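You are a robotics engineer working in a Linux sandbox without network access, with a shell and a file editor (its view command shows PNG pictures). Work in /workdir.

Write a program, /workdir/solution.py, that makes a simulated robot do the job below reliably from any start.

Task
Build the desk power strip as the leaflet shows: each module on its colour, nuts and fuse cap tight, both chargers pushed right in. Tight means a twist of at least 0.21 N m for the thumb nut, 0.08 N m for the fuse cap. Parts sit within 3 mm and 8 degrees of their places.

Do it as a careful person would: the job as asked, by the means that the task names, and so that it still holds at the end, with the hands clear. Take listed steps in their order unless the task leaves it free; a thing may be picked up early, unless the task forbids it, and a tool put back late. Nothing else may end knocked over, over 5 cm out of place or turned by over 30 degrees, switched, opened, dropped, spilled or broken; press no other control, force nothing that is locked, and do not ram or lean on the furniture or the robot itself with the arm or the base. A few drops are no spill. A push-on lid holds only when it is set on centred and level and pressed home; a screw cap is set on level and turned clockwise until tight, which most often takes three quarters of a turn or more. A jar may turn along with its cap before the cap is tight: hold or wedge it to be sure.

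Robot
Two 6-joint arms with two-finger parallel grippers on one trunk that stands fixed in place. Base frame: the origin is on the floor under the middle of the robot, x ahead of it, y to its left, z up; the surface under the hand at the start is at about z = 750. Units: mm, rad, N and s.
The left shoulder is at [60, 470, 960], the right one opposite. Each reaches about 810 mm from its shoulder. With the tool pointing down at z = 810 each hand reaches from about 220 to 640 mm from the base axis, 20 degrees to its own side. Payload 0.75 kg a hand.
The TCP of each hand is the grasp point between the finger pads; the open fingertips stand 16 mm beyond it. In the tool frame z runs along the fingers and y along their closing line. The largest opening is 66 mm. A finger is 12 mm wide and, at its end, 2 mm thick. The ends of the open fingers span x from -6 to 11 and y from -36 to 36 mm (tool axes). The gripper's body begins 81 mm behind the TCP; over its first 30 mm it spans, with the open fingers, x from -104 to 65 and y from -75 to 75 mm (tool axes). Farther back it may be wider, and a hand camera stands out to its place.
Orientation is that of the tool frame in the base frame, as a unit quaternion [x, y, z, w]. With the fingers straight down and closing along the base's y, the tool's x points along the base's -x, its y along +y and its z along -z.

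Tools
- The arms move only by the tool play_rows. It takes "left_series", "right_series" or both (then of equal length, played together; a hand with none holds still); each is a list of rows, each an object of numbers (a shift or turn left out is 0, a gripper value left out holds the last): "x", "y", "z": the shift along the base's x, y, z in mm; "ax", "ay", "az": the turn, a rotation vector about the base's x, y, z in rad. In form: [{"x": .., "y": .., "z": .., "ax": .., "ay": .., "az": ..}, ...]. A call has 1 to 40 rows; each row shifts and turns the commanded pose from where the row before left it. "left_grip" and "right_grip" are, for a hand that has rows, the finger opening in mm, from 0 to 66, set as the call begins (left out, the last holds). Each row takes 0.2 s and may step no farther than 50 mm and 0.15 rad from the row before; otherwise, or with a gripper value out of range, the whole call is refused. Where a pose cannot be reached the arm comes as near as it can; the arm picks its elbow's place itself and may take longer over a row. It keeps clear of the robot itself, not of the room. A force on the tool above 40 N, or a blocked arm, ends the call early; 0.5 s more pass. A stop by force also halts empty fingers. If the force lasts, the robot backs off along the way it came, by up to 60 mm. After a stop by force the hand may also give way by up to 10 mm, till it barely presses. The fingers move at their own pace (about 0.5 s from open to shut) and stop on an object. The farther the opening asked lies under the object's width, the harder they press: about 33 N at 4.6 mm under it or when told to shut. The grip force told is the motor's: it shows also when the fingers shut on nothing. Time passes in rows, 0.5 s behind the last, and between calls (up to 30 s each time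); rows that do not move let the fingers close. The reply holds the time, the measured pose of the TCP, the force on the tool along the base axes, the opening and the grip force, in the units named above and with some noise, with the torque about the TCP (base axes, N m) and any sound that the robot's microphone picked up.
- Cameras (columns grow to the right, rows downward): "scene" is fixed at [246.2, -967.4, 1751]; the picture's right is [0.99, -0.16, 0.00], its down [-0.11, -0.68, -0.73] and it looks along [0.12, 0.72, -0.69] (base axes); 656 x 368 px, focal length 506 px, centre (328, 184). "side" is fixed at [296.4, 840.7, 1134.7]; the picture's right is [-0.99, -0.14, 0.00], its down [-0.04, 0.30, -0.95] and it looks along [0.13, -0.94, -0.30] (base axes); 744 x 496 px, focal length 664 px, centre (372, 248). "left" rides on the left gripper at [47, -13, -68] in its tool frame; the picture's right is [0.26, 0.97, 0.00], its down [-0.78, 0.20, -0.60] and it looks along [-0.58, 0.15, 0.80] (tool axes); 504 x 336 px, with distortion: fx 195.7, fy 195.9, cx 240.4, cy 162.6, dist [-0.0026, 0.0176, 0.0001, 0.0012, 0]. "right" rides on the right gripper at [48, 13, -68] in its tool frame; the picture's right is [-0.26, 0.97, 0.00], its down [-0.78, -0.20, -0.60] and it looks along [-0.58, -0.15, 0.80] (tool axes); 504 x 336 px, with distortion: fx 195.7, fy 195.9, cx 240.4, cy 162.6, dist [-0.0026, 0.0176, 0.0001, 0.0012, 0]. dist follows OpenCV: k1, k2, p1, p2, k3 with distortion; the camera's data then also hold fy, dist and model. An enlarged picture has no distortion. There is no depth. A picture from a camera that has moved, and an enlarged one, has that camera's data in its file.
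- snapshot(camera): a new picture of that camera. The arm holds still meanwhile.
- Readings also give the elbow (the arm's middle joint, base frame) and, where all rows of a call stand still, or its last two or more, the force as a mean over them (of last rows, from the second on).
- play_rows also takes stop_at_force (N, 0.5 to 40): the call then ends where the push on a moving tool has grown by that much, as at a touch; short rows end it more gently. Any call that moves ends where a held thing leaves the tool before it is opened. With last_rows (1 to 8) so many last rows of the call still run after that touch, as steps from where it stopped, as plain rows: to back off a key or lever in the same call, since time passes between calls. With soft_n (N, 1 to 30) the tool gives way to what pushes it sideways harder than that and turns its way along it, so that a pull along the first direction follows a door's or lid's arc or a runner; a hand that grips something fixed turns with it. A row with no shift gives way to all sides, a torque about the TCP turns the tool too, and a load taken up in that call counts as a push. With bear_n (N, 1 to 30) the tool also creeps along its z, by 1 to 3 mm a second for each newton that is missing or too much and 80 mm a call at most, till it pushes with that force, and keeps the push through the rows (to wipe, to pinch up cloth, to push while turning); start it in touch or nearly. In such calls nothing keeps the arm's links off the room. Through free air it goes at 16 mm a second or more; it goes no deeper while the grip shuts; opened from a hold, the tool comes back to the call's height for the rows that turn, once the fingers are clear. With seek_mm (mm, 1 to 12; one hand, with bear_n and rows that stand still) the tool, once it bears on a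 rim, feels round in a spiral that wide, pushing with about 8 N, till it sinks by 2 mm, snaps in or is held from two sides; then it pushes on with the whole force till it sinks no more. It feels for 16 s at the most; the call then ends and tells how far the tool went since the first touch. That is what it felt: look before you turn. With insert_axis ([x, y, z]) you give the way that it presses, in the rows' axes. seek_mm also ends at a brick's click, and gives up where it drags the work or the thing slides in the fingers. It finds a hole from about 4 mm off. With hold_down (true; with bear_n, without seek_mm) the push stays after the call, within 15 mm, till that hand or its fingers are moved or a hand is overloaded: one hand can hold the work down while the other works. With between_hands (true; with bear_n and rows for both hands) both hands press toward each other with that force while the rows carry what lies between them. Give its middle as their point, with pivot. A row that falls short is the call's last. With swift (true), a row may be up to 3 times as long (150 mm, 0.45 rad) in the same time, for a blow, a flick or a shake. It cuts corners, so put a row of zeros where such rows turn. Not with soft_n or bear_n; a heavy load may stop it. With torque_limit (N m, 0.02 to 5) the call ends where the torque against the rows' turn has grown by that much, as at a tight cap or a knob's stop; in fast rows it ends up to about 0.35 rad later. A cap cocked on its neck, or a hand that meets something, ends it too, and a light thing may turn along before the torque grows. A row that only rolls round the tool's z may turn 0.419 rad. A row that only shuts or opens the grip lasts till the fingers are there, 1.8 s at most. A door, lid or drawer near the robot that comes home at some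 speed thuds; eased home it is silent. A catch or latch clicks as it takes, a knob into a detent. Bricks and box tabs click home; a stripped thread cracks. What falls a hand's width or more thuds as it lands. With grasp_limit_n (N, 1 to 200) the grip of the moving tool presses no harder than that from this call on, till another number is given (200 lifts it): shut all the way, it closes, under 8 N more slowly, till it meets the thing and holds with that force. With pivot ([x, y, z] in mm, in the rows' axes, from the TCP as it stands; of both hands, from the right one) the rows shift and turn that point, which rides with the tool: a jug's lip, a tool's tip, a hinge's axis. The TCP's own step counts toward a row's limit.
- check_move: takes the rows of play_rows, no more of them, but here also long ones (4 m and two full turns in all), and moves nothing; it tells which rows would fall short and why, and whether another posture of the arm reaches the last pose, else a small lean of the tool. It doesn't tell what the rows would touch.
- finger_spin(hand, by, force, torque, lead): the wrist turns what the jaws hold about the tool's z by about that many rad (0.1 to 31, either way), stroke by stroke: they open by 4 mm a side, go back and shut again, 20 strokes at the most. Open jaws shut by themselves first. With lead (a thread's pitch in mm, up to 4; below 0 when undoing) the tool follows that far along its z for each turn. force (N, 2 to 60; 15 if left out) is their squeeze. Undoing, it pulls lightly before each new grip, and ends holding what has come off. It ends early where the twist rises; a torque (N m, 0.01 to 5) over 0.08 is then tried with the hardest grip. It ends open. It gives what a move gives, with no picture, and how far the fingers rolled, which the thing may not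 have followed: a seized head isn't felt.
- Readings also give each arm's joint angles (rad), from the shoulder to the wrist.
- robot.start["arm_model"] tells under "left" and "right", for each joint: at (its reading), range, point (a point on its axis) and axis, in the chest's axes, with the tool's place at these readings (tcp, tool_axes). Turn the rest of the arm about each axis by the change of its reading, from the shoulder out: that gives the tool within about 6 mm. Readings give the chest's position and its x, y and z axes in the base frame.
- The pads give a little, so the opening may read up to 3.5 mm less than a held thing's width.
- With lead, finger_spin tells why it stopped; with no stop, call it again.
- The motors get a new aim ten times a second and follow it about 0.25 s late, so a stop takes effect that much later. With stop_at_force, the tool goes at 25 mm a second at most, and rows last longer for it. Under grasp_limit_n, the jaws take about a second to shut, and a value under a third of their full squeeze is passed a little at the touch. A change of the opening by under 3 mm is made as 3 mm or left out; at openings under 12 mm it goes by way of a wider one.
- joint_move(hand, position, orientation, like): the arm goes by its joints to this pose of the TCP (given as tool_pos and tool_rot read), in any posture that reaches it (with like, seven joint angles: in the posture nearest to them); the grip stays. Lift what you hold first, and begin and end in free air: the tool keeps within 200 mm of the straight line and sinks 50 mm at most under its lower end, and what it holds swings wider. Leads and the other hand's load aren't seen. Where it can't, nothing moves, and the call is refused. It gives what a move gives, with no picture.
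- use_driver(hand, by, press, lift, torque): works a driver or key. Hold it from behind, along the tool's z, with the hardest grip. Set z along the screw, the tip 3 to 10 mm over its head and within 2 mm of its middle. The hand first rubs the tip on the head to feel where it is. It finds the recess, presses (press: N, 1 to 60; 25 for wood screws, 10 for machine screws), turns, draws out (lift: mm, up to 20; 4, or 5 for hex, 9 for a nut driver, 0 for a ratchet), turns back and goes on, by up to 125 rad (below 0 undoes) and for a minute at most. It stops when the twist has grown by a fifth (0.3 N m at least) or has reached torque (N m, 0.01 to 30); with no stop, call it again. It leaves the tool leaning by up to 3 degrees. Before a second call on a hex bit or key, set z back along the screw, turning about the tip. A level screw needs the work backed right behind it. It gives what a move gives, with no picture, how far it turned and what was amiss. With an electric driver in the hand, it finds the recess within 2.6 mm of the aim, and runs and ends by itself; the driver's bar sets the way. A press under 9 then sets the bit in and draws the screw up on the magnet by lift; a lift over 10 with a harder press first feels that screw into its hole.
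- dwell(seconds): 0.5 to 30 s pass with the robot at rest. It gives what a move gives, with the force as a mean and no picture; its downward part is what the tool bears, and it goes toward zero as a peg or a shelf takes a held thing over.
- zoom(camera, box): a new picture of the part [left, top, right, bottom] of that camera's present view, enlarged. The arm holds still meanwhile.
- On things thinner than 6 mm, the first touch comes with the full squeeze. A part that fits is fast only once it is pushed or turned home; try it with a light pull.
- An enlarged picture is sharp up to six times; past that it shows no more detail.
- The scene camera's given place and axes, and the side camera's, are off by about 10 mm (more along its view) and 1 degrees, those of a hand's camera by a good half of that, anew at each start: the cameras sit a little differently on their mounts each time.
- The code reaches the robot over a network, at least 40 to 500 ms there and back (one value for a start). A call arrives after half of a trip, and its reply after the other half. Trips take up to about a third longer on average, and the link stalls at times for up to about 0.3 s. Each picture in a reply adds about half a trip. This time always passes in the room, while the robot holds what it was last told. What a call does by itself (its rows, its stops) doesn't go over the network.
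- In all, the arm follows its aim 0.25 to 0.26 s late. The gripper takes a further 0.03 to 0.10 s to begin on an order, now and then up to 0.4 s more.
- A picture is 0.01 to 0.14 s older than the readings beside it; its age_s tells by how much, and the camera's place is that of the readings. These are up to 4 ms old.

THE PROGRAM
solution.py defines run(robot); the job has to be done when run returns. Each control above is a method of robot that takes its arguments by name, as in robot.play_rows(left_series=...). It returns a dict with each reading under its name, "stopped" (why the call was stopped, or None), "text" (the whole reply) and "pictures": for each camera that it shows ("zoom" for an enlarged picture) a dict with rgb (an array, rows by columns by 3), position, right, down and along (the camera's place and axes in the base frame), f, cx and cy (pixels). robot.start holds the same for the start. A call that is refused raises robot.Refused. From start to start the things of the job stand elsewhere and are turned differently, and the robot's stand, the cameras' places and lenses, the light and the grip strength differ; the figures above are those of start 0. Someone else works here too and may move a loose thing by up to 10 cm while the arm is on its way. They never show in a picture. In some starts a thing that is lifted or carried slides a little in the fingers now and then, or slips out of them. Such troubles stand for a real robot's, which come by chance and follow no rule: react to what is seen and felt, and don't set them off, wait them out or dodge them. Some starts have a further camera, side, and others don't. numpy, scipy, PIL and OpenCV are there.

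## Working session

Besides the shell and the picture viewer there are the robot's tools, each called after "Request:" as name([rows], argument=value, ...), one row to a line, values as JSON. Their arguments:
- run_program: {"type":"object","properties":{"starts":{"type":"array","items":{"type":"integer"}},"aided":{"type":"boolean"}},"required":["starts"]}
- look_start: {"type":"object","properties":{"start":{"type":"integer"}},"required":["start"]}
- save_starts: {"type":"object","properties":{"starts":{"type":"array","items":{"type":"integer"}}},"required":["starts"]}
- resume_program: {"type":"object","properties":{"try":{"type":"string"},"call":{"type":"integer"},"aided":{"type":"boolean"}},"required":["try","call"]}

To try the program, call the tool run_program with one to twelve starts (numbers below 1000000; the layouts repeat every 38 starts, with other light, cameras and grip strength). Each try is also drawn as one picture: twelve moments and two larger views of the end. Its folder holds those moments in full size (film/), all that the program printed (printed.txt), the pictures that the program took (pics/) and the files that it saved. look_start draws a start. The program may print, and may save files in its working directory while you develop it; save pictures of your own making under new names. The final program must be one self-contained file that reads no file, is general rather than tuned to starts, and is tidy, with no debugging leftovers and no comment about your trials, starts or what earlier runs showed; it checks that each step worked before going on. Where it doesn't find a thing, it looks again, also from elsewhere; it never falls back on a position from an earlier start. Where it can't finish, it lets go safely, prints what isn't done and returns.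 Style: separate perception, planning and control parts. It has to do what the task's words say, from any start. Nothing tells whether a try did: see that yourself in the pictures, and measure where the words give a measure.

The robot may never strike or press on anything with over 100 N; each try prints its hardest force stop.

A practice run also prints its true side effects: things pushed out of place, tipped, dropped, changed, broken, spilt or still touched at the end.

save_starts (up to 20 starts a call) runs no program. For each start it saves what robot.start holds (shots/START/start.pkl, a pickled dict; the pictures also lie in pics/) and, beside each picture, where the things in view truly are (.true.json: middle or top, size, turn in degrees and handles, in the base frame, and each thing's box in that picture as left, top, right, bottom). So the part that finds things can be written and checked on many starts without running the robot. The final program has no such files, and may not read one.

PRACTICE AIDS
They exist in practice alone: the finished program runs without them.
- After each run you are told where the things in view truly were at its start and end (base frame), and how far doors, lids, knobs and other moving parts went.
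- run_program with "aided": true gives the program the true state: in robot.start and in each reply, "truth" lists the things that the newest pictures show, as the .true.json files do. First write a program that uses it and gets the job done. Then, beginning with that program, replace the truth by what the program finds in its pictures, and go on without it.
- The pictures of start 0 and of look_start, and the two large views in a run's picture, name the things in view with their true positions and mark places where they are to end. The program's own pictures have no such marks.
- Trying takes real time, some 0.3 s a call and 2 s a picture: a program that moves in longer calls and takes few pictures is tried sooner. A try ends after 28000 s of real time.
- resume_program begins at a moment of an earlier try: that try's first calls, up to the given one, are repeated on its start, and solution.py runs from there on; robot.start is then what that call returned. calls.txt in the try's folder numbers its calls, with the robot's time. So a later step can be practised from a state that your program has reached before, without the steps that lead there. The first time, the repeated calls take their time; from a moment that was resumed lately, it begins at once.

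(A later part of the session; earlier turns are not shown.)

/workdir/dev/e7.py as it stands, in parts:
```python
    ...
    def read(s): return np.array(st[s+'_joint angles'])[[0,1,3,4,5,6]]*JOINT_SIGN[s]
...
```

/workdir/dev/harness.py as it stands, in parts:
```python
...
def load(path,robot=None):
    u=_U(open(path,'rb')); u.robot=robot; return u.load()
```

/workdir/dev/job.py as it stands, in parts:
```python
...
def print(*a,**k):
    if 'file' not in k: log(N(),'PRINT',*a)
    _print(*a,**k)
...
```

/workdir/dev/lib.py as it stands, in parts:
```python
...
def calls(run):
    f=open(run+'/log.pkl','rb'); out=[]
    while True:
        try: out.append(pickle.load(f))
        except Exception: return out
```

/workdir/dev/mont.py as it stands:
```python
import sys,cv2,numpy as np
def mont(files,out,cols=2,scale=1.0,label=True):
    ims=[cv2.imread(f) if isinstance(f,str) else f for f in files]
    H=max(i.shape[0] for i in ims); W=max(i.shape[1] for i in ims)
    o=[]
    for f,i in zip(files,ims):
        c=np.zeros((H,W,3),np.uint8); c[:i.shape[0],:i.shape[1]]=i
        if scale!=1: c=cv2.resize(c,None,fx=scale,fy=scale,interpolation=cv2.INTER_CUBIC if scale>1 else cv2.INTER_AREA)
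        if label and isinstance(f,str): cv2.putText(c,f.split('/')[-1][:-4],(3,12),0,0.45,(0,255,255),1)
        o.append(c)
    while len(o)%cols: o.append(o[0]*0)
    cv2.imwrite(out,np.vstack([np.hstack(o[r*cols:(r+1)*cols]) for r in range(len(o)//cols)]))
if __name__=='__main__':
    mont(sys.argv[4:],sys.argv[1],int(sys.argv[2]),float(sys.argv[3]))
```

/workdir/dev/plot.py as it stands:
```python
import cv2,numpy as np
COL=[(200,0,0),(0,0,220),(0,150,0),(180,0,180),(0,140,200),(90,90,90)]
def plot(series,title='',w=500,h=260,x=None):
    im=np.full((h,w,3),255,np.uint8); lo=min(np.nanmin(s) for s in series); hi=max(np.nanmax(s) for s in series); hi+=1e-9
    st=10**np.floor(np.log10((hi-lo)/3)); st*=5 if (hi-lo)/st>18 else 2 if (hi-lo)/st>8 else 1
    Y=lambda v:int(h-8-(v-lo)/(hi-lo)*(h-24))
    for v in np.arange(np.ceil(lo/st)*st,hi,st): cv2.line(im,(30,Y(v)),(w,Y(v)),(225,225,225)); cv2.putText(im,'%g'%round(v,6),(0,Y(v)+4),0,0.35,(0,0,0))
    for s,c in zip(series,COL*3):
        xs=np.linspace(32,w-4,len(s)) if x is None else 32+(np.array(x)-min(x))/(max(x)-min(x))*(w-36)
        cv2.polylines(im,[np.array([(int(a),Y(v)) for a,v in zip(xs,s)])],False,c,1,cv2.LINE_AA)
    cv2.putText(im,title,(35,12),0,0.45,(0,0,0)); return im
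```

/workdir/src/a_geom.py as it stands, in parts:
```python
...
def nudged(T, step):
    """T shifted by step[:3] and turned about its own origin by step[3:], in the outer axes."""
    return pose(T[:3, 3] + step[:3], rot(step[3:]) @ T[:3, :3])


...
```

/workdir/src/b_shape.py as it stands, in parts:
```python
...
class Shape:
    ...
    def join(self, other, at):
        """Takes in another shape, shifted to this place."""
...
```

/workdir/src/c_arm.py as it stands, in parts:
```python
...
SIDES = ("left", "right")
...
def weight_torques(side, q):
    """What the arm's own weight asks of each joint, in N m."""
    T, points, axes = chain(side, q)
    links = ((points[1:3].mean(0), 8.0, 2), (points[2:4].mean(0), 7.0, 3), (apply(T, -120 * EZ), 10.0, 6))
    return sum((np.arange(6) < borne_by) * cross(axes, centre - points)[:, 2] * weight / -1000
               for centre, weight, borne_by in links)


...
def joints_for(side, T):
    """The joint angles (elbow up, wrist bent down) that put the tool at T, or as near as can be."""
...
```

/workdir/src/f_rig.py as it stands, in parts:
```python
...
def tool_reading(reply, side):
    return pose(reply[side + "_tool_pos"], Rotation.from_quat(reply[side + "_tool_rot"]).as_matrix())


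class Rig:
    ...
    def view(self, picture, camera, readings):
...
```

```bash
cd /workdir; awk '/PLAN cover/{f=1} f' runs/029_start12/dev.txt | cut -c1-175 | tr -s ' ' | head -175
```

```text
298 PLAN cover 13.0 [ 0 130 6] pick:l20/w19 seat:l20/w19
301 sight_loose cover l d [ 0.2 0.5 -0.3 0.2 0.6 -0. ] sup 0.88 436
303 sight_loose cover l d [ 0. -0.1 0.2 0. -0.4 0. ] sup 0.87 335
306 shut left 19 18.2 33.0
309 sight_load cover l d [ 0.5 0.3 -0.1 -0.1 -0.7 -0.3] sup 0.88 249
309 PLAN cover 13.0 [ 0 130 47] None
309 PLAN cover 6.0 [ 0 130 47] None
309 PRINT Trying again: the hands find no way to take the cover to its seat.
312 SET_DOWN 
317 RELOCATE_LONG cover
325 find_long cover r+l d [ 0.2 0.2 0.1 -0. 0.1 -0. ] sup 0.85 1017
325 PLAN cover 13.0 [ -3 136 6] pick:l20/w19 seat:l20/w19
328 sight_loose cover l d [ 0.4 0.3 0.8 0.1 0.5 -0.1] sup 0.88 437
330 sight_loose cover l d [-0.2 0.1 -0.1 0. -0.4 0. ] sup 0.88 334
333 shut left 19 18.2 33.1
336 sight_load cover l d [-0.3 0.2 -0.3 -0.1 -0.6 -0.3] sup 0.87 249
336 PLAN cover 13.0 [ -3 135 45] None
336 PLAN cover 6.0 [ -3 135 45] None
336 PRINT Trying again: the hands find no way to take the cover to its seat.
339 SET_DOWN 
344 RELOCATE_LONG cover
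351 find_long cover r+l d [ 0.2 0.4 0.1 0. 0. -0.3] sup 0.75 942
351 PLAN cover 13.0 [ -2 133 6] pick:l20/w19 seat:l20/w19
354 sight_loose cover l d [-0.2 0.1 0.7 0.1 0.6 -0. ] sup 0.89 434
356 sight_loose cover l d [ 0.1 0. 0.1 0. -0.4 0. ] sup 0.89 338
359 shut left 19 18.2 33.1
362 sight_load cover l d [ 0.2 0.7 -0.5 -0. -0.2 0.1] sup 0.86 250
362 PLAN cover 13.0 [ -2 133 44] None
362 PLAN cover 6.0 [ -2 133 44] None
362 PRINT Trying again: the hands find no way to take the cover to its seat.
365 SET_DOWN 
370 RELOCATE_LONG cover
377 find_long cover r+l d [-0.1 0.2 -0. 0. 0. -0.1] sup 0.74 942
377 PLAN cover 13.0 [ -1 132 5] pick:l20/w19 seat:l20/w19
380 sight_loose cover l d [ 0.2 0. 0.9 0.1 0.6 -0.1] sup 0.87 440
382 sight_loose cover l d [-0.1 -0.1 -0.1 0. -0.4 0. ] sup 0.89 336
385 shut left 19 18.2 32.9
388 sight_load cover l d [ 0.2 0.8 -0.4 -0.1 -0.4 0. ] sup 0.86 252
388 PLAN cover 13.0 [ -2 130 41] None
388 PLAN cover 6.0 [ -2 130 41] seat:l20/w19
390 witness [ -0. -146. 111.]
392 sight_strip strip l d [-0.4 0.9 0.9 0.1 -0. -0. ] sup 0.82 194
392 sight_strip strip r d [ 0.9 0.1 1.4 0.9 -0.8 0.1] sup 0.60 64
392 sight_strip stud r d [-0. 0.1 0.2] sup 0.86 58
392 sight_load cover l+r d [-0.1 0.9 0.2 -0.1 0.1 -0.1] sup 0.73 368
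392 go 0.0 at [-1.7 -0.4 91.7] [-0. 0.2 -0.1] off 1.9 Fz 2.0
393 go 80.0 at [-0.2 0.3 80. ] [-0.3 0.1 0. ] off 0.4 Fz 2.8
395 sight_strip strip l d [ 0.3 -0.2 0.7 0.1 -0. -0.1] sup 0.79 185
395 sight_strip strip r d [ 0.5 1. -0. 0.4 -0.1 -0.2] sup 0.81 56
395 sight_strip stud r d [0.1 0.7 0.3] sup 0.70 50
395 sight_load cover l+r d [ 0. -0.3 -0. -0.1 -0.1 -0.1] sup 0.85 406
395 go 0.0 at [-0.1 -0. 79.5] [-0.1 0.1 -0.1] off 0.4 Fz 2.8
396 go 73.0 at [ 0.8 0.2 73.2] [-0. -0.1 -0.1] off 0.9 Fz 3.3
398 sight_strip strip l d [ 0.1 -0.2 0.6 0.1 0. 0.1] sup 0.76 189
398 sight_strip strip r d [-0. 1. 0.1 0.2 -0.2 -0.2] sup 0.84 45
398 sight_strip stud r d [0.2 0.6 0.2] sup 0.58 37
398 sight_load cover l+r d [ 0. -0.3 -0.1 0.1 0.1 0.1] sup 0.87 426
398 go 0.0 at [ 1.1 0.6 73.2] [-0. 0.2 -0.1] off 1.3 Fz 3.3
399 go 69.0 at [ 1. 0.1 69.3] [ 0.1 0. -0.3] off 1.4 Fz 3.4
400 go 66.5 at [ 0.2 -1.1 65.6] [-0.1 -0.1 -0. ] off 1.3 Fz 3.1
401 go 70.0 at [-2.3 0.2 66. ] [0.1 0.4 0.3] off 2.6 Fz -8.3
402 go 66.5 at [ 0.4 -0.1 68.1] [-0.2 -0. 0.2] off 0.9 Fz -3.8
403 go 70.0 at [ 0.9 0.8 71.1] [ 0.3 -0.2 -0.2] off 1.7 Fz -5.7
404 go 66.5 at [ 0.5 0.6 67.7] [ 0.2 -0.1 -0.2] off 1.2 Fz 2.5
405 go 70.0 at [-0.9 -0.7 66.6] [-0.3 0.3 0. ] off 1.2 Fz -6.0
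406 go 62.0 at [ 1.4 0.2 64.6] [ 0.3 -0.5 -0.2] off 1.7 Fz 3.6
407 go 57.0 at [ 0.2 0.2 59. ] [-0. -0.2 -0.1] off 0.7 Fz 1.4
408 go 47.0 at [ 0.2 1.1 49.4] [ 0.4 -0.2 -0.1] off 1.5 Fz 3.3
410 sight_strip strip l d [-0.3 0.1 0.8 0. -0.1 0. ] sup 0.85 150
410 sight_strip strip r d [ 0.6 0. 1.2 -0.1 -0. -0.2] sup 0.79 45
410 sight_strip stud r d [-0.4 0.1 0. ] sup 0.98 18
410 sight_load cover l+r d [ 0.1 0. -0. 0.2 -0.5 0. ] sup 0.84 486
410 go 0.0 at [ 0.1 1.7 48.8] [ 0.7 0.2 -0.1] off 2.0 Fz 3.3
414 sight_strip strip l d [-0.2 0. 1. -0. -0.1 -0. ] sup 0.80 236
414 sight_fitted cover l d [ 0.4 0.4 -0.7] sup 0.81 372
414 PLAN nut 13.0 [-156 -148 8] pick:l0/w28 seat:l0/w28
418 sight_loose nut l d [-1.3 0.3 1.7 0.1 -0.7 -0. ] sup 0.77 140
420 sight_loose nut l d [ 0.1 -0.1 -0.1 0.1 0.1 0.1] sup 0.77 141
423 shut left 28 25.2 32.6
426 sight_load nut l d [ 1.3 -0.4 -0.8 -0.4 -0.3 0.1] sup 0.75 98
426 PLAN nut 13.0 [-157 -148 51] seat:l1/w28
428 witness [ 4. -216. 81.]
430 sight_strip strip l d [ 0.6 0.3 -0.4 -0. 0.2 -0.2] sup 0.70 126
430 sight_strip stud l d [-0.6 -0.2 0. ] sup 0.86 38
430 sight_strip strip r d [ 2.8 0.9 -0.4 -0.3 -0.3 -0. ] sup 0.74 88
430 sight_strip stud r d [-0.5 -0. -0. ] sup 0.82 38
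430 sight_load nut l+r d [ 0.6 -0.1 -1. 0. -0.2 0.1] sup 0.74 193
430 go 0.0 at [ 0.7 0.9 100.3] [ 0.7 -0.1 0.4] off 1.2 Fz -0.4
431 go 80.0 at [-0.1 0.2 80.1] [0.1 0.2 0. ] off 0.2 Fz 3.3
433 sight_strip strip l d [0.1 0. 2.8 0. 0.3 0. ] sup 0.77 90
433 sight_strip stud l d [-0.3 0.2 0. ] sup 0.98 11
433 sight_strip strip r d [ 2.5 2.6 -1.4 -0.1 -1.1 -0.2] sup 0.66 172
433 sight_strip stud r d [0.2 0.2 0.1] sup 0.77 38
433 sight_load nut l+r d [-0.7 0.1 1.4 -0.5 1. -0.1] sup 0.65 185
433 go 0.0 at [ 0.4 -0.5 78.1] [-0.7 -0.3 -0.1] off 0.6 Fz 3.3
434 go 73.0 at [ 0.1 -0.8 73.1] [-0.4 0.1 0.2] off 0.8 Fz 3.1
436 sight_strip strip l d [-0.5 -0.1 3.3 0. -0. 0.2] sup 0.74 79
436 sight_strip stud l d [0. 0. 0.] sup 0.00 0
436 sight_strip strip r d [ 2.9 2.6 -1.4 -0.1 -1. -0.3] sup 0.67 172
436 sight_strip stud r d [0.2 0.2 0.1] sup 0.77 38
436 sight_load nut l+r d [-0.6 0. 0.6 -0.5 1.3 -0. ] sup 0.61 184
436 go 0.0 at [ 0. -0.7 72.9] [-2. -0.4 -0.2] off 0.7 Fz 3.1
437 go 69.0 at [ 0.2 0.5 67.4] [-0. -0.1 -0.1] off 0.5 Fz -4.2
438 go 66.5 at [ 0.2 -0.6 67.1] [0.1 0. 0.2] off 0.6 Fz -4.0
439 go 62.0 at [ 1.2 -0.1 62.9] [ 0.2 -0.2 -0.5] off 1.2 Fz 4.5
440 go 57.0 at [ 1.3 0.1 62.6] [ 0.2 -0.3 -0.5] off 1.3 Fz 12.9
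441 STOP left stopped in row 4 (left hand): it sank and bears again, or is held from two sides; the commanded pose is now th []
441 go -1.0 at [-0.3 -0.2 52. ] [ 0.8 -0.6 0.4] off 0.4 Fz 0.4
442 go 52.2 at [-0.4 -0.3 52.1] [-0.2 0. 0.4] off 0.5 Fz 4.3
444 sight_strip strip l d [ 0.6 -0.2 1.6 -0. 0.1 -0.1] sup 0.79 59
444 sight_strip stud l d [0. 0. 0.] sup 0.00 0
444 sight_strip strip r d [ 2.3 2.7 -1.4 -0.2 -1.3 -0.3] sup 0.59 153
444 sight_strip stud r d [ 0.1 -0.1 0. ] sup 0.58 9
444 sight_load nut l+r d [ 0.9 -0.1 -0.6 -0.5 -0.6 0.1] sup 0.81 179
444 go 0.0 at [-0.1 -0.2 53.3] [ 0.4 -0.3 0.4] off 0.2 Fz 4.3
448 sight_strip strip l d [ 0.8 0.1 0.6 -0.1 0.4 -0.1] sup 0.71 134
448 sight_fitted nut l d [-1.5 -0. -0.1] sup 0.82 140
448 SCREW nut left lean 0 5.4 rad
454 hold [111.7 1.3 47.8] lean 0 [3.1, 2.7, 11.5]
457 sight_strip strip l d [ 0.6 0.5 0. -0.1 -0. -0.5] sup 0.66 166
457 sight_fitted nut l d [ 0. -0.3 1.1] sup 0.87 140
462 turned 5.40 z 54.7 tool off [-0.7 0.4 -2. -0.1 0.3 0. ] open 26.8 twist 0.07
469 turned 5.40 z 53.7 tool off [ 0.7 0.6 1.6 -0.4 -0.1 -0. ] open 26.5 twist 0.07
476 turned 5.41 z 52.6 tool off [ 1.2 0.6 1. -0.2 -0.3 -0. ] open 25.0 twist 0.01
480 sight_strip strip l d [-0.3 0.8 0.3 0. -0.2 0.8] sup 0.70 145
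480 sight_fitted nut l d [ 0.6 -0.4 -0.8] sup 0.90 140
484 turned 5.40 z 50.7 tool off [ 1.5 0.4 -0.5 0.5 -0.1 0. ] open 25.0 twist -0.00
491 turned 5.41 z 49.6 tool off [ 1.5 0.6 0.9 -0.1 -0. -0. ] open 25.5 twist 0.07
498 turned 5.40 z 48.5 tool off [ 0.3 0.4 -0.8 0.7 -0.1 0. ] open 26.0 twist 0.02
502 sight_strip strip l d [ 0.8 1.3 0.9 -0. -0.3 -0.2] sup 0.72 155
502 sight_fitted nut l d [-0.4 -0.8 -0.8] sup 0.92 141
506 turned 5.40 z 46.6 tool off [-0.1 -0.3 0.3 0.1 -0. 0. ] open 26.5 twist 0.11
512 STOP left stopped in row 4 (left hand): the torque grew by the amount asked; the commanded pose is now the measured one []
512 turned 0.15 z 46.6 tool off [-0.3 -0.1 -1.3 0. 0.1 0. ] open 26.8 twist -0.11
529 cinch True [0.14, 0.2, 0.17, 0.2, 0.19, 0.23, 0.27, 0.22, 0.25, 0.26, 0.23, 0.28, 0.28, 0.25, 0.26, 0.26]
532 sight_strip strip l d [ 0.2 -0.5 1. -0. -0.2 -0.4] sup 0.73 194
532 sight_fitted nut l d [-0.8 -0.7 0.3] sup 0.85 140
533 PLAN nut 13.0 [ 66 -23 8] pick:r10/w28 seat:r10/w28
537 sight_loose nut r d [ 0.7 -0.5 1.1 -0. -0.4 -0.1] sup 0.89 142
539 sight_loose nut r d [ 0. 0. -0.1 -0.1 -0.1 -0. ] sup 0.89 142
542 shut right 28 26.5 33.4
545 sight_load nut r d [ 0.3 -1.1 -0.3 -0.2 -0.6 -0.2] sup 0.91 102
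545 PLAN nut 13.0 [ 70 -24 48] seat:r10/w28
548 witness [-46. 186. 133.]
550 sight_strip strip r d [ 3.7 0.5 -0.7 0. 0.2 0.5] sup 0.74 129
550 sight_strip stud r d [ 0. -0.8 0. ] sup 0.78 38
550 sight_strip strip l d [ 0.7 -0.2 0.1 0.2 -0.4 0.1] sup 0.76 92
550 sight_strip stud l d [ 0.2 -0.5 0.1] sup 0.92 38
550 sight_load nut r+l d [ 1.1 0.8 -1.5 -0.3 -0.6 -0. ] sup 0.62 188
550 go 0.0 at [ 0.1 -3.9 98.4] [ 0.5 -0.7 -0.7] off 3.9 Fz 2.7
551 go 80.0 at [ 0. 0.3 80. ] [ 0.2 -0.2 0.1] off 0.3 Fz 3.8
553 sight_strip strip r d [-0.1 -0.6 1.3 0. 0.2 -0. ] sup 0.73 112
553 sight_strip stud r d [-0.7 -0.1 -0. ] sup 0.84 34
553 sight_strip strip l d [ 1.5 0.3 -0.1 0.1 -0.4 0.1] sup 0.80 110
553 sight_strip stud l d [ 0.2 -0.5 0.1] sup 0.96 38
553 sight_load nut r+l d [-0.7 -0.6 1.1 0. 1.5 0. ] sup 0.84 179
553 go 0.0 at [-0. 0.3 78.8] [-1.3 -0.1 0.1] off 0.3 Fz 3.8
554 go 73.0 at [-0.1 -0.6 72.4] [-0.4 0. -0. ] off 0.6 Fz 0.2
556 sight_strip strip r d [ 0.5 -0.2 1.8 -0. 0.1 0.1] sup 0.77 97
556 sight_strip stud r d [-0. 0.3 -0. ] sup 0.96 17
556 sight_strip strip l d [ 1. 0.3 -0.1 0.1 -0.4 0. ] sup 0.82 115
556 sight_strip stud l d [ 0.2 -0.6 0.2] sup 0.90 38
556 sight_load nut r+l d [ 0. 0. -0.1 -0.4 -0.4 -0. ] sup 0.71 176
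556 go 0.0 at [ 0.1 -0.7 71.6] [-0. -0.2 -0.1] off 0.7 Fz 0.2
557 go 69.0 at [-1.2 -0.2 68.9] [0.1 0.4 0.1] off 1.3 Fz 3.7
558 go 66.5 at [-0.8 -0.4 67.4] [0.2 0.3 0. ] off 0.9 Fz 4.7
559 go 70.0 at [ 2. -1.1 67.6] [-0.5 -0.2 0.1] off 2.2 Fz -1.2
560 go 66.5 at [ 1.5 0.9 65.2] [ 0. -0.5 -0.5] off 1.7 Fz 2.0
561 go 70.0 at [-0.4 -0. 66.7] [ 0. -0. 0.3] off 0.4 Fz -5.8
562 go 66.5 at [-0.8 0.3 67.7] [ 0. -0.1 0.4] off 0.8 Fz -4.4
563 go 70.0 at [-0.2 -0. 69.7] [ 0. 0.1 -0.3] off 0.2 Fz -5.6
564 go 62.0 at [ 0.6 -0.8 62.6] [ 0. -0.1 0.2] off 1.0 Fz 3.7
565 go 57.0 at [ 0.2 0.5 59.6] [ 0.2 0. -0.1] off 0.5 Fz 4.2
566 go 52.2 at [ 0.7 -0.6 53.3] [ 0. -0.1 0.1] off 0.9 Fz 6.1
568 sight_strip strip r d [ 0.3 -0.6 0.9 0. 0.2 -0. ] sup 0.79 56
```

```bash
cd /workdir; awk '$1>568' runs/029_start12/dev.txt | grep -v "sight_strip\|turned" | cut -c1-200 | tr -s ' ' | head -48; echo; echo START0; grep "cinch\|SCREW\|hold\|STOP\|PRINT\|PLAN\|inspect\|found" runs/029_start0/dev.txt | awk '$1>270' | cut -c1-200 | tr -s ' '; echo START5;  grep "PRINT\|PLAN\|inspect\|found\|shut\|STOP" runs/029_start5/dev.txt | awk '$1>170' | cut -c1-200 | tr -s ' '
```

```text
pockets True
572 sight_fitted nut r d [-1.3 -1.5 1.1] sup 0.75 141
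572 SCREW nut right lean 0 5.4 rad
578 hold [-111.3 -0.8 47.1] lean 0 [-2.2, 1.7, 12.6]
581 sight_fitted nut r d [ 0.8 -0.7 1.6] sup 0.86 140
604 sight_fitted nut r d [ 0.7 -1.2 -1.4] sup 0.81 140
626 sight_fitted nut r d [ 0.6 -1.2 0.2] sup 0.83 140
630 STOP right stopped in row 15 (right hand): the torque grew by the amount asked; the commanded pose is now the measured on []
646 cinch True [0.1, 0.18, 0.22, 0.19, 0.24, 0.22, 0.21, 0.22, 0.27, 0.26, 0.22, 0.28, 0.29, 0.31, 0.34]
649 sight_fitted nut r d [-0.1 -0.6 -0.4] sup 0.83 141
650 INSPECT fuse
656 inspect fuse True score 0.45 [269. 11. 18.] tilt 2
656 inspect fuse False score 0.55 [264. 11. 12.] tilt 179
656 PLAN fuse 13.0 [264 11 12] pick:r1/w6 pass:l90/w6 seat:l0/w6
659 sight_loose fuse r d [ 0.9 -5.8 -1.2 2.2 -3.3 0.3] sup 0.74 80
660 PLAN fuse 13.0 [269 13 10] pick:r6/w6 pass:l86/w6 seat:l0/w6
663 sight_loose fuse r d [ 1.3 -0. -0.1 0.9 -11.8 -0.5] sup 0.89 81
664 PLAN fuse 13.0 [269 16 11] pick:r4/w6 pass:l83/w6 seat:l0/w6
667 sight_loose fuse r d [-0.2 -0.5 0.7 -3. -1.6 -3.5] sup 0.84 85
669 sight_loose fuse r d [-5.8 1.3 -0. -1.4 -3.6 -1.2] sup 0.90 82
670 PLAN fuse 13.0 [269 11 12] pick:r1/w6 pass:l83/w6 seat:l0/w6
673 sight_loose fuse r d [ -0.2 0.4 0.2 -1.5 -0.6 -12.5] sup 0.88 85
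674 PLAN fuse 13.0 [270 11 12] pick:r2/w6 pass:l83/w6 seat:l0/w6
677 sight_loose fuse r d [ 0.5 0.9 0.2 -0.5 0.3 -11.5] sup 0.84 84
678 PLAN fuse 13.0 [270 11 12] pick:r2/w6 pass:l83/w6 seat:l0/w6
681 sight_loose fuse r d [ 0.4 1.1 1. -0.4 0.7 -11.7] sup 0.84 85
682 PLAN fuse 13.0 [270 10 13] pick:r2/w6 pass:l83/w6 seat:l0/w6
685 sight_loose fuse r d [ 0.7 0.6 -1.5 0. 0.1 -10.6] sup 0.83 82
686 PLAN fuse 13.0 [270 10 12] pick:r2/w6 pass:l83/w6 seat:l0/w6
689 sight_loose fuse r d [ 0.7 0.9 1.1 -2. 2.4 -4.8] sup 0.87 91
691 sight_loose fuse r d [ 0.7 0.3 -0.4 0.2 1.3 -2.1] sup 0.73 86
694 shut right 6.3 4.7 32.9
697 sight_load fuse r d [-3.2 -2.2 -8.1 -8. 1.1 -1.3] sup 0.80 48
697 PLAN fuse 13.0 [272 8 48] pass:l83/w6 seat:l0/w6
697 HAND_OVER 
700 sight_load fuse r d [ 0.3 -6.9 -0.6 -0.2 -0.1 -0.1] sup 0.67 8
700 PRINT Trying again: the fuse is not in the fingers as it was.
702 SET_DOWN 
707 INSPECT fuse
713 inspect fuse True score 0.43 [ 9. -120. 1.] tilt 94
713 inspect fuse False score 0.71 [ 0. -110. 16.] tilt 1
713 PLAN fuse 13.0 [ 0 -110 16] pick:l0/w6 seat:l0/w6
716 sight_loose fuse l d [ 0.7 -0.1 -1.5 -0.1 -0.4 0. ] sup 0.77 128
718 sight_loose fuse l d [ 0.4 -0.2 -1. 0. 0.1 -0. ] sup 0.83 126
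721 shut left 6.3 4.9 33.0
724 sight_load fuse l d [-0.3 0.2 1.1 0.7 -1.2 0. ] sup 0.88 45
724 PLAN fuse 13.0 [ 2 -109 57] seat:l1/w6
727 witness [-162. -135. 103.]

START0
277 PLAN cover 13.0 [ 1 123 40] None
277 PLAN cover 6.0 [ 1 123 40] None
277 PRINT Trying again: the hands find no way to take the cover to its seat.
292 PLAN cover 13.0 [ 3 133 6] pick:r20/w19 seat:r20/w19
304 PLAN cover 13.0 [ 6 132 40] None
304 PLAN cover 6.0 [ 6 132 40] seat:r20/w19
325 PLAN nut 13.0 [119 -63 8] pick:r0/w28 seat:r0/w28
337 PLAN nut 13.0 [121 -64 50] seat:r0/w28
358 SCREW nut right lean 0 5.4 rad
364 hold [-112.6 1. 49.3] lean 15 [-0.1, -0.1, 12.9]
416 STOP right stopped in row 16 (right hand): the torque grew by the amount asked; the commanded pose is now the measured on []
433 cinch False [0.08, 0.1, 0.11, 0.17, 0.1, 0.15, 0.17, 0.12, 0.18, 0.13, 0.13, 0.16, 0.2, 0.17, 0.22, 0.15]
439 STOP right stopped in row 5 (right hand): the torque grew by the amount asked; the commanded pose is now the measured one []
456 cinch True [0.08, 0.15, 0.25, 0.23, 0.23, 0.2, 0.21, 0.23, 0.26, 0.25, 0.28, 0.32, 0.27, 0.29, 0.27, 0.24]
460 PLAN nut 13.0 [-238 -96 8] pick:l0/w28 seat:l0/w28
472 PLAN nut 13.0 [-238 -94 50] seat:l0/w28
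498 SCREW nut left lean 0 5.4 rad
504 hold [113.6 -2.7 47.6] lean 1 [-12.4, -10.8, 13.4]
562 STOP left stopped in row 3 (left hand): the torque grew by the amount asked; the commanded pose is now the measured one []
579 cinch True [0.09, 0.16, 0.23, 0.16, 0.27, 0.19, 0.23, 0.2, 0.28, 0.26, 0.22, 0.25, 0.25, 0.29, 0.27, 0.23]
589 inspect fuse True score 0.37 [-333. 177. 1.] tilt 90
589 inspect fuse False score 0.37 [-334. 177. 1.] tilt 90
593 found 0 of 1 []
611 found 1 of 1 [('fuse', 0.88, [-115, 171, -3], 89)]
611 PLAN fuse 13.0 [-115 171 -2] None
611 PLAN fuse 6.0 [-115 171 -2] None
611 PRINT Trying again: the hands find no way to take the fuse to its seat.
618 inspect fuse True score 0.60 [-97. 171. -1.] tilt 90
618 inspect fuse False score 0.58 [-103. 171. -1.] tilt 89
618 PLAN fuse 13.0 [-96 171 -2] None
618 PLAN fuse 6.0 [-96 171 -2] None
618 PRINT Trying again: the hands find no way to take the fuse to its seat.
624 inspect fuse True score 0.46 [-79. 171. 1.] tilt 90
624 inspect fuse False score 0.53 [-78. 178. -12.] tilt 90
628 found 1 of 1 [('fuse', 0.89, [374, 158, 16], 66)]
633 inspect fuse True score 0.59 [383. 169. 1.] tilt 83
633 inspect fuse False score 0.38 [376. 173. 6.] tilt 63
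633 PLAN fuse 13.0 [382 169 0] None
633 PLAN fuse 6.0 [382 169 0] None
633 PRINT Trying again: the hands find no way to take the fuse to its seat.
639 inspect fuse True score 0.43 [379. 176. 1.] tilt 85
639 inspect fuse False score 0.38 [376. 162. 13.] tilt 66
643 found 1 of 1 [('fuse', 0.65, [349, 177, -8], 142)]
648 inspect fuse True score 0.45 [359. 176. -6.] tilt 75
648 inspect fuse False score 0.41 [365. 174. 14.] tilt 169
648 PRINT Trying again: the fuse is not to be found.
650 PRINT Giving up: the fuse could not be fitted.
653 PRINT Not done: cap, charger, charger, fuse.
START5
186 PLAN socket module 13.0 [-375 125 17] pick:l20/w38 seat:l20/w38
195 shut left 38 37.5 25.3
198 PLAN socket module 13.0 [-373 125 62] seat:l20/w38
209 STOP left stopped in row 4 (left hand): it sank and bears again, or is held from two sides; the commanded pose is now th []
220 inspect charging module True score 0.78 [-308. 174. 18.] tilt 14
220 PLAN charging module 13.0 [-307 174 18] pick:l6/w35 lay:l20/w35 pick:r0/w38 seat:r0/w38
223 PRINT Trying again: the charging module is not where it was.
226 PLAN network module 13.0 [-358 29 17] pick:l0/w35 lay:l0/w35 pick:r0/w35 seat:r0/w35
234 shut left 35 34.0 25.0
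237 PLAN network module 13.0 [-358 28 59] lay:l2/w35 pick:r0/w35 seat:r0/w35
245 PLAN network module 13.0 [ -62 -111 17] pick:r0/w35 seat:r0/w35
254 shut right 35 34.0 25.0
257 PLAN network module 13.0 [ -66 -110 64] lay:r1/w35 pick:r0/w35 seat:r0/w35
265 PLAN network module 13.0 [-61 -49 17] pick:r0/w35 seat:r0/w35
273 shut right 35 34.0 25.2
276 PLAN network module 13.0 [-58 -51 55] lay:r1/w35 pick:r0/w35 seat:r0/w35
284 PLAN network module 13.0 [-60 -49 17] pick:r0/w35 seat:r0/w35
293 shut right 35 41.0 25.2
293 PRINT Trying again: the fingers missed the network module.
303 inspect charging module True score 0.01 [-318. 189. 8.] tilt 5
303 inspect charging module False score 0.03 [-312. 181. 17.] tilt 113
307 found 1 of 1 [('charging module', 0.84, [-282, 223, 0], 167)]
311 inspect charging module True score 0.79 [-283. 223. 13.] tilt 0
311 PLAN charging module 13.0 [-282 222 11] None
317 inspect network module True score 0.82 [-62. -49. 18.] tilt 0
317 PLAN network module 13.0 [-61 -48 17] pick:r0/w35 seat:r0/w35
325 shut right 35 34.0 24.9
328 PLAN network module 13.0 [-63 -47 63] lay:r1/w35 pick:r0/w35 seat:r0/w35
336 PLAN charging module 13.0 [-282 222 11] None
336 PLAN network module 13.0 [-58 -50 17] pick:r0/w35 seat:r0/w35
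344 shut right 35 34.0 25.1
347 PLAN network module 13.0 [-56 -51 57] seat:r0/w35
363 PLAN charging module 13.0 [-282 222 11] None
363 PLAN charging module 6.0 [-282 222 11] None
363 PRINT Trying again: the hands find no way to take the charging module to its seat.
371 inspect charging module True score 0.80 [-283. 223. 13.] tilt 0
371 PLAN charging module 13.0 [-282 223 11] None
371 PLAN charging module 6.0 [-282 223 11] None
371 PRINT Trying again: the hands find no way to take the charging module to its seat.
373 PRINT Giving up: the charging module could not be fitted.
376 PRINT Not done: cover, nut, nut, fuse, cap, charger, charger, charging module.
```

```bash
cd /workdir; awk '$1>=245 && $1<=347' runs/029_start5/dev.txt | grep -v "inspect\|PLAN\|found" | cut -c1-120 | tr -s ' ' | head -30; cd runs/029_start12/o; ls | awk -F_ '$1>=650' | tr '\n' ' '; cd /workdir; python3 dev/mont.py dev/m.png 4 0.9 $(ls runs/029_start12/o/* | awk -F/ '{split($NF,a,"_"); if (a[1]==653||a[1]==656||a[1]==659||a[1]==689||a[1]==691||a[1]==697||a[1]==700||a[1]==716||a[1]==724) print}' | head -12)
```

```text
249 sight_loose network module r d [ 0.1 0.1 0.6 -0.4 0.8 0.2] sup 0.77 280
251 sight_loose network module r d [-0.3 -0. -0.2 -0.1 -0.5 0.1] sup 0.82 280
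254 shut right 35 34.0 25.0
257 sight_load network module r d [-0.4 0.3 1.1 0.5 0.4 -0.2] sup 0.80 225
257 LAY 
259 sight_load network module r d [ 0.1 0. -0.1 -0.2 -0. -0. ] sup 0.78 225
268 sight_loose network module r d [ 0.1 -0.2 0.7 -0.5 -0.2 0.1] sup 0.80 280
270 sight_loose network module r d [-0.1 0.1 -0. -0.2 -0. -0.1] sup 0.81 280
273 shut right 35 34.0 25.2
276 sight_load network module r d [-0. 1. 0.9 0.7 0.1 0.4] sup 0.80 224
276 LAY 
278 sight_load network module r d [-0. 0. 0. 0. -0. -0.] sup 0.79 224
287 sight_loose network module r d [-0. 0.1 0.6 -0.6 -0.1 0.3] sup 0.82 280
289 sight_loose network module r d [ 0.1 0. 0.1 -0.2 -0.1 -0. ] sup 0.81 280
293 shut right 35 41.0 25.2
293 PRINT Trying again: the fingers missed the network module.
297 INSPECT charging module
303 SEARCH charging module
307 INSPECT charging module
311 INSPECT network module
320 sight_loose network module r d [-0.1 -0.1 0.7 -0.6 -0.3 -0. ] sup 0.83 305
322 sight_loose network module r d [ 0.1 -0.1 0.1 -0.2 0. 0.1] sup 0.80 280
325 shut right 35 34.0 24.9
328 sight_load network module r d [ 0. 0.3 0.7 -0.1 -0.8 -0.3] sup 0.83 225
328 LAY 
330 sight_load network module r d [-0. 0. -0. -0.1 0.2 0. ] sup 0.83 225
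339 sight_loose network module r d [-0.2 0.1 1.1 -0.6 -0.4 -0. ] sup 0.82 305
341 sight_loose network module r d [-0. 0.1 -0.5 -0.1 0.1 0. ] sup 0.80 280
344 shut right 35 34.0 25.1
347 sight_load network module r d [ 0.2 0.4 0.2 0.1 0.2 -0.2] sup 0.77 224
0654_i0.jpg 0654_i1.jpg 0656_i0.jpg 0656_i1.jpg 0659_fuse.jpg 0663_fuse.jpg 0667_fuse.jpg 0669_fuse.jpg 0673_fuse.jpg 0677_fuse.jpg 0681_fuse.jpg 0685_fuse.jpg 0689_fuse.jpg 0691_fuse.jpg 0697_fuse.jpg 0700_fuse.jpg 0711_i0.jpg 0711_i1.jpg 0713_i0.jpg 0713_i1.jpg 0716_fuse.jpg 0718_fuse.jpg 0724_fuse.jpg 0728_fuse2.jpg 0728_mfusemodule.jpg 0728_strip.jpg 0729_fuse.jpg 0729_mfusemodule.jpg 0729_strip.jpg 0731_fuse2.jpg 0731_mfusemodule.jpg 0731_strip.jpg 0732_fuse.jpg 0732_mfusemodule.jpg 0732_strip.jpg 0734_fuse2.jpg 0734_mfusemodule.jpg 0734_strip.jpg 0735_fuse.jpg 0735_mfusemodule.jpg 0735_strip.jpg 0746_fuse2.jpg 0746_mfusemodule.jpg 0746_strip.jpg 0747_fuse.jpg 0747_mfusemodule.jpg 0747_strip.jpg 
```

View /workdir/dev/m.png

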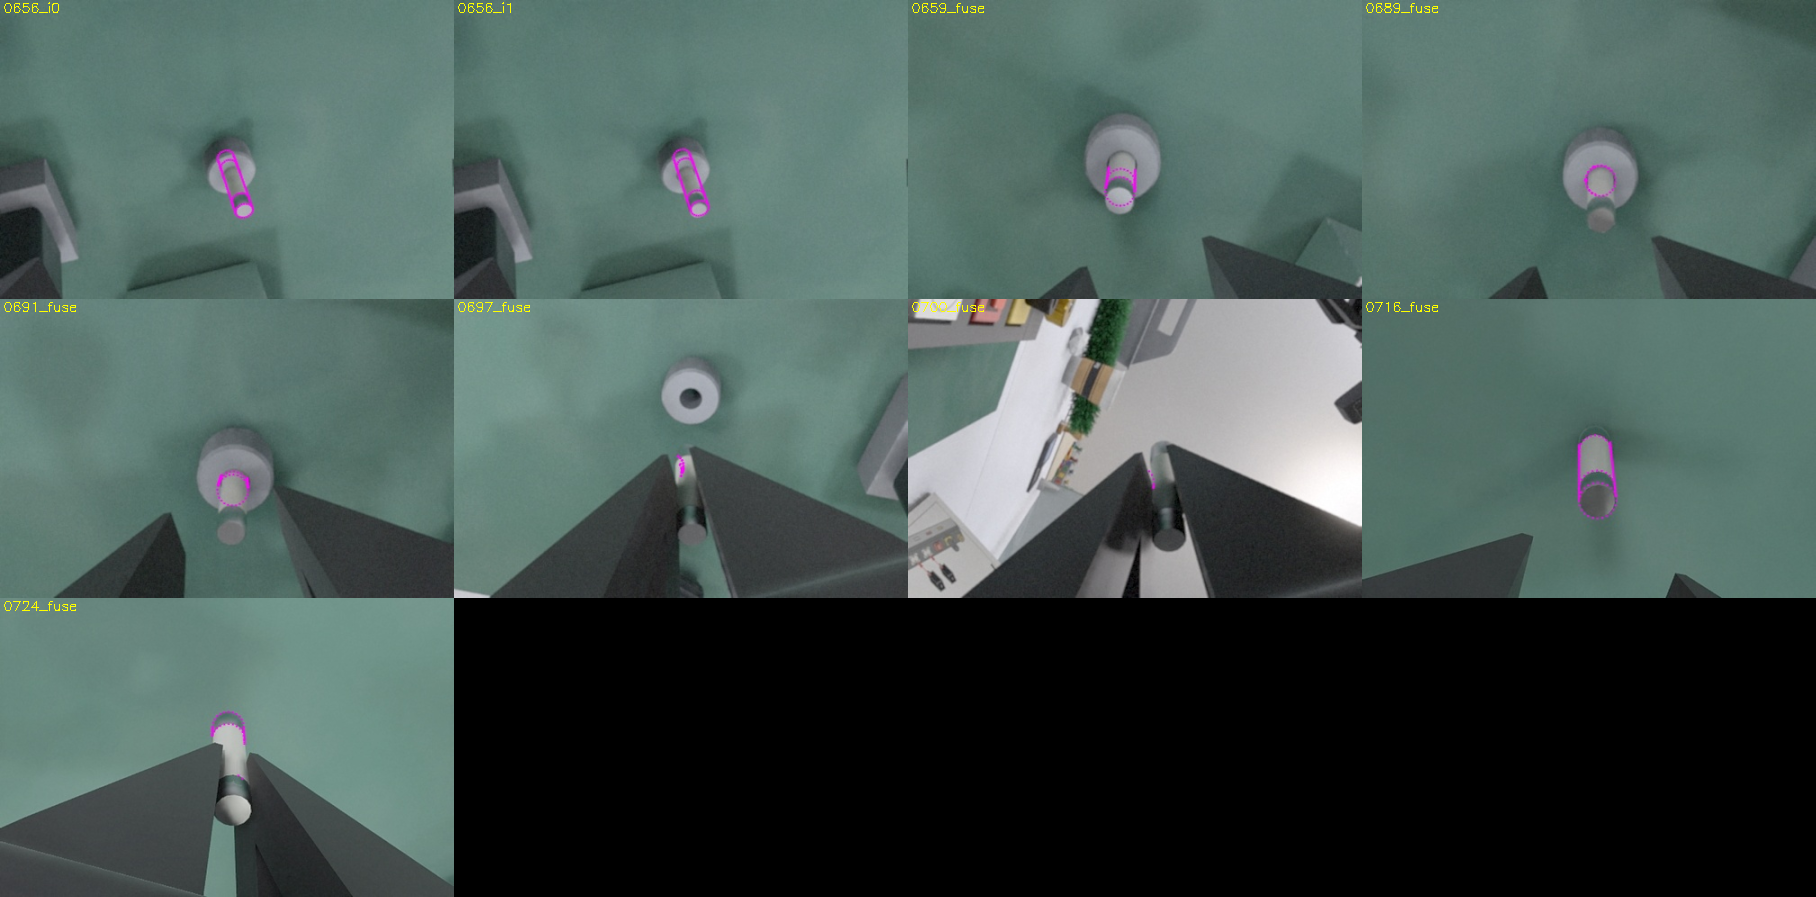

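```bash
cd /workdir; cat >> dev/lib.py <<'E'
def view_at(run,n,cell=None):
    """rebuilds the view of call n"""
    L=calls(run); cs=sorted(int(os.path.basename(f)[1:-4]) for f in glob.glob(run+'/c*.pkl'))
    if cell is None: cell,_=load(run+'/c%d.pkl'%max(c for c in cs if c<n))
    rd=dict(cell.link.readings)
    for e in L:
        if e['n']<=n: rd.update({k:v for k,v in e.items() if k!='pictures'})
    e=[e for e in L if e['n']==n][0]; cam=e['call'][1]['camera']; pic=dict(list(e['pictures'].values())[0])
    order=[x['n'] for x in L if x['pictures']]
    fs=sorted(glob.glob(run+'/pics/*.png'),key=lambda f:int(os.path.basename(f).split('_')[0]))
    for f in fs:
        j=json.load(open(f[:-4]+'.json'))
        if np.allclose(j['position'],pic['position'],atol=.051) and abs(j['f']-pic['f'])<.06 and abs(j['cx']-pic['cx'])<.06: pic['rgb']=cv2.imread(f)[...,::-1].copy(); break
    v=cell.rig.view(pic,cam,rd); v.n=n; return cell,v
E
cat > dev/t23.py <<'E'
exec(open('/workdir/dev/lib.py').read())
import plot
def series(run):
    L=calls(run); out={s:[] for s in SIDES}; cmd={}; last={}
    for e in L:
        name,k=e['call']
        if name!='play_rows': continue
        for s in SIDES:
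            T=tool_reading(e,s)
            rows=k.get(s+'_series')
            if rows:
                special=any(x in k for x in('bear_n','torque_limit'))
                if s in cmd and not e['stopped'] and not 'bear_n' in k:
                    aims=[joints_for(s,cmd[s])]
                    for r in rows:
                        cmd[s]=nudged(cmd[s],np.array([r.get(x,0) for x in('x','y','z','ax','ay','az')])); aims.append(joints_for(s,cmd[s]))
                    W=np.r_[e[s+'_ft_force'],e[s+'_wrist_torque']]
                    out[s].append(dict(n=e['n'],aims=np.array(aims),q0=last[s],q=joints_for(s,T),W=W,special=special,grip=e[s+'_grip_force']>5))
                else: cmd[s]=T
            elif s not in cmd: cmd[s]=T
            last[s]=joints_for(s,T)
    return out
if __name__=='__main__':
  for run in sys.argv[1:]:
    S=series('/workdir/runs/'+run)
    for s in SIDES:
        D=[d for d in S[s] if not d['special'] and not d['grip']]
        line=[]
        for j in range(6):
            X=[];Y=[]
            for d in D:
                a=d['aims'][:,j]; dq=d['q'][j]-d['q0'][j]
                if abs(dq)>0.02 and (a[-1]-a[max(0,len(a)-4)])*dq>0 and abs(a[-1]-a[max(0,len(a)-4)])>.02:
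                    w=weight_torques(s,d['q'])[j]; X.append([1,w,np.sign(dq),np.sign(dq)*abs(w)]); Y.append((a[-1]-d['q'][j])*1e3)
            X=np.array(X);Y=np.array(Y)
            if len(Y)<8: line.append('-'); continue
            if j in(0,5): X=X[:,[0,2]]
            else: X=X[:,:3]
            c=np.linalg.lstsq(X,Y,rcond=None)[0]; r=Y-X@c
            line.append('%s sd%.1f n%d'%(c.round(1),1.48*np.median(np.abs(r)),len(Y)))
        print(run,s[0],' | '.join(line))
E
export OMP_NUM_THREADS=1; python3 dev/t23.py 029_start12 029_start0 029_start5 | tr -s ' '; ls runs/029_start12/pics | wc -l;  ls runs/029_start12/pics | tail -4
```

```text
029_start12 l [1.7 3.3] sd7.0 n37 | [14.2 -3.1 13.6] sd8.4 n84 | [-83. 24.2 8.6] sd14.5 n55 | [ -6.2 -93.4 -10.7] sd13.0 n31 | [-5.4 -0.8 5.6] sd10.4 n90 | [ 4.8 -1.6] sd12.5 n60
029_start12 r [ 4.5 -0.3] sd12.0 n29 | [17.2 -3.7 14. ] sd9.5 n46 | [39.3 -8.8 3.8] sd17.5 n38 | [-10.3 -57.4 3.8] sd15.5 n20 | [-14.6 11.4 4. ] sd34.2 n38 | [ 9.8 11.3] sd22.2 n51
029_start0 l [6.9 8.6] sd11.6 n31 | [10.5 -3.1 18.4] sd14.8 n45 | [-3.9 4.8 4.9] sd29.3 n40 | [-9.1 12.5 14.4] sd18.9 n24 | [-15.3 9.1 -4.3] sd31.2 n53 | [14.1 9.3] sd15.6 n56
029_start0 r [-1.8 2.2] sd12.7 n29 | [-0.1 -1.5 13.7] sd18.6 n43 | [ 82.5 -20. 11.4] sd33.6 n42 | [ -6.3 -80.1 -6.3] sd23.7 n22 | [-10.1 48.8 7.1] sd26.6 n49 | [2.4 1.6] sd20.9 n53
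029_start5 l [9.6 6.4] sd11.9 n19 | [30.6 -4.6 13.1] sd8.2 n33 | [-75.4 20.9 7.7] sd21.3 n28 | [-11.7 -70.8 -4.1] sd19.9 n16 | [-10.1 43. 6. ] sd17.9 n34 | [0.2 2.3] sd31.0 n30
029_start5 r [-2.1 7.4] sd7.4 n17 | [28.5 -4.8 16.7] sd4.5 n46 | [22.9 -0.4 1.5] sd15.7 n27 | [ -6.9 -90.3 -8.2] sd22.6 n8 | [-23.6 25.4 3.1] sd11.8 n55 | [-2.1 1.9] sd14.5 n18
358
808_zoom.json
808_zoom.png
809_zoom.json
809_zoom.png
```

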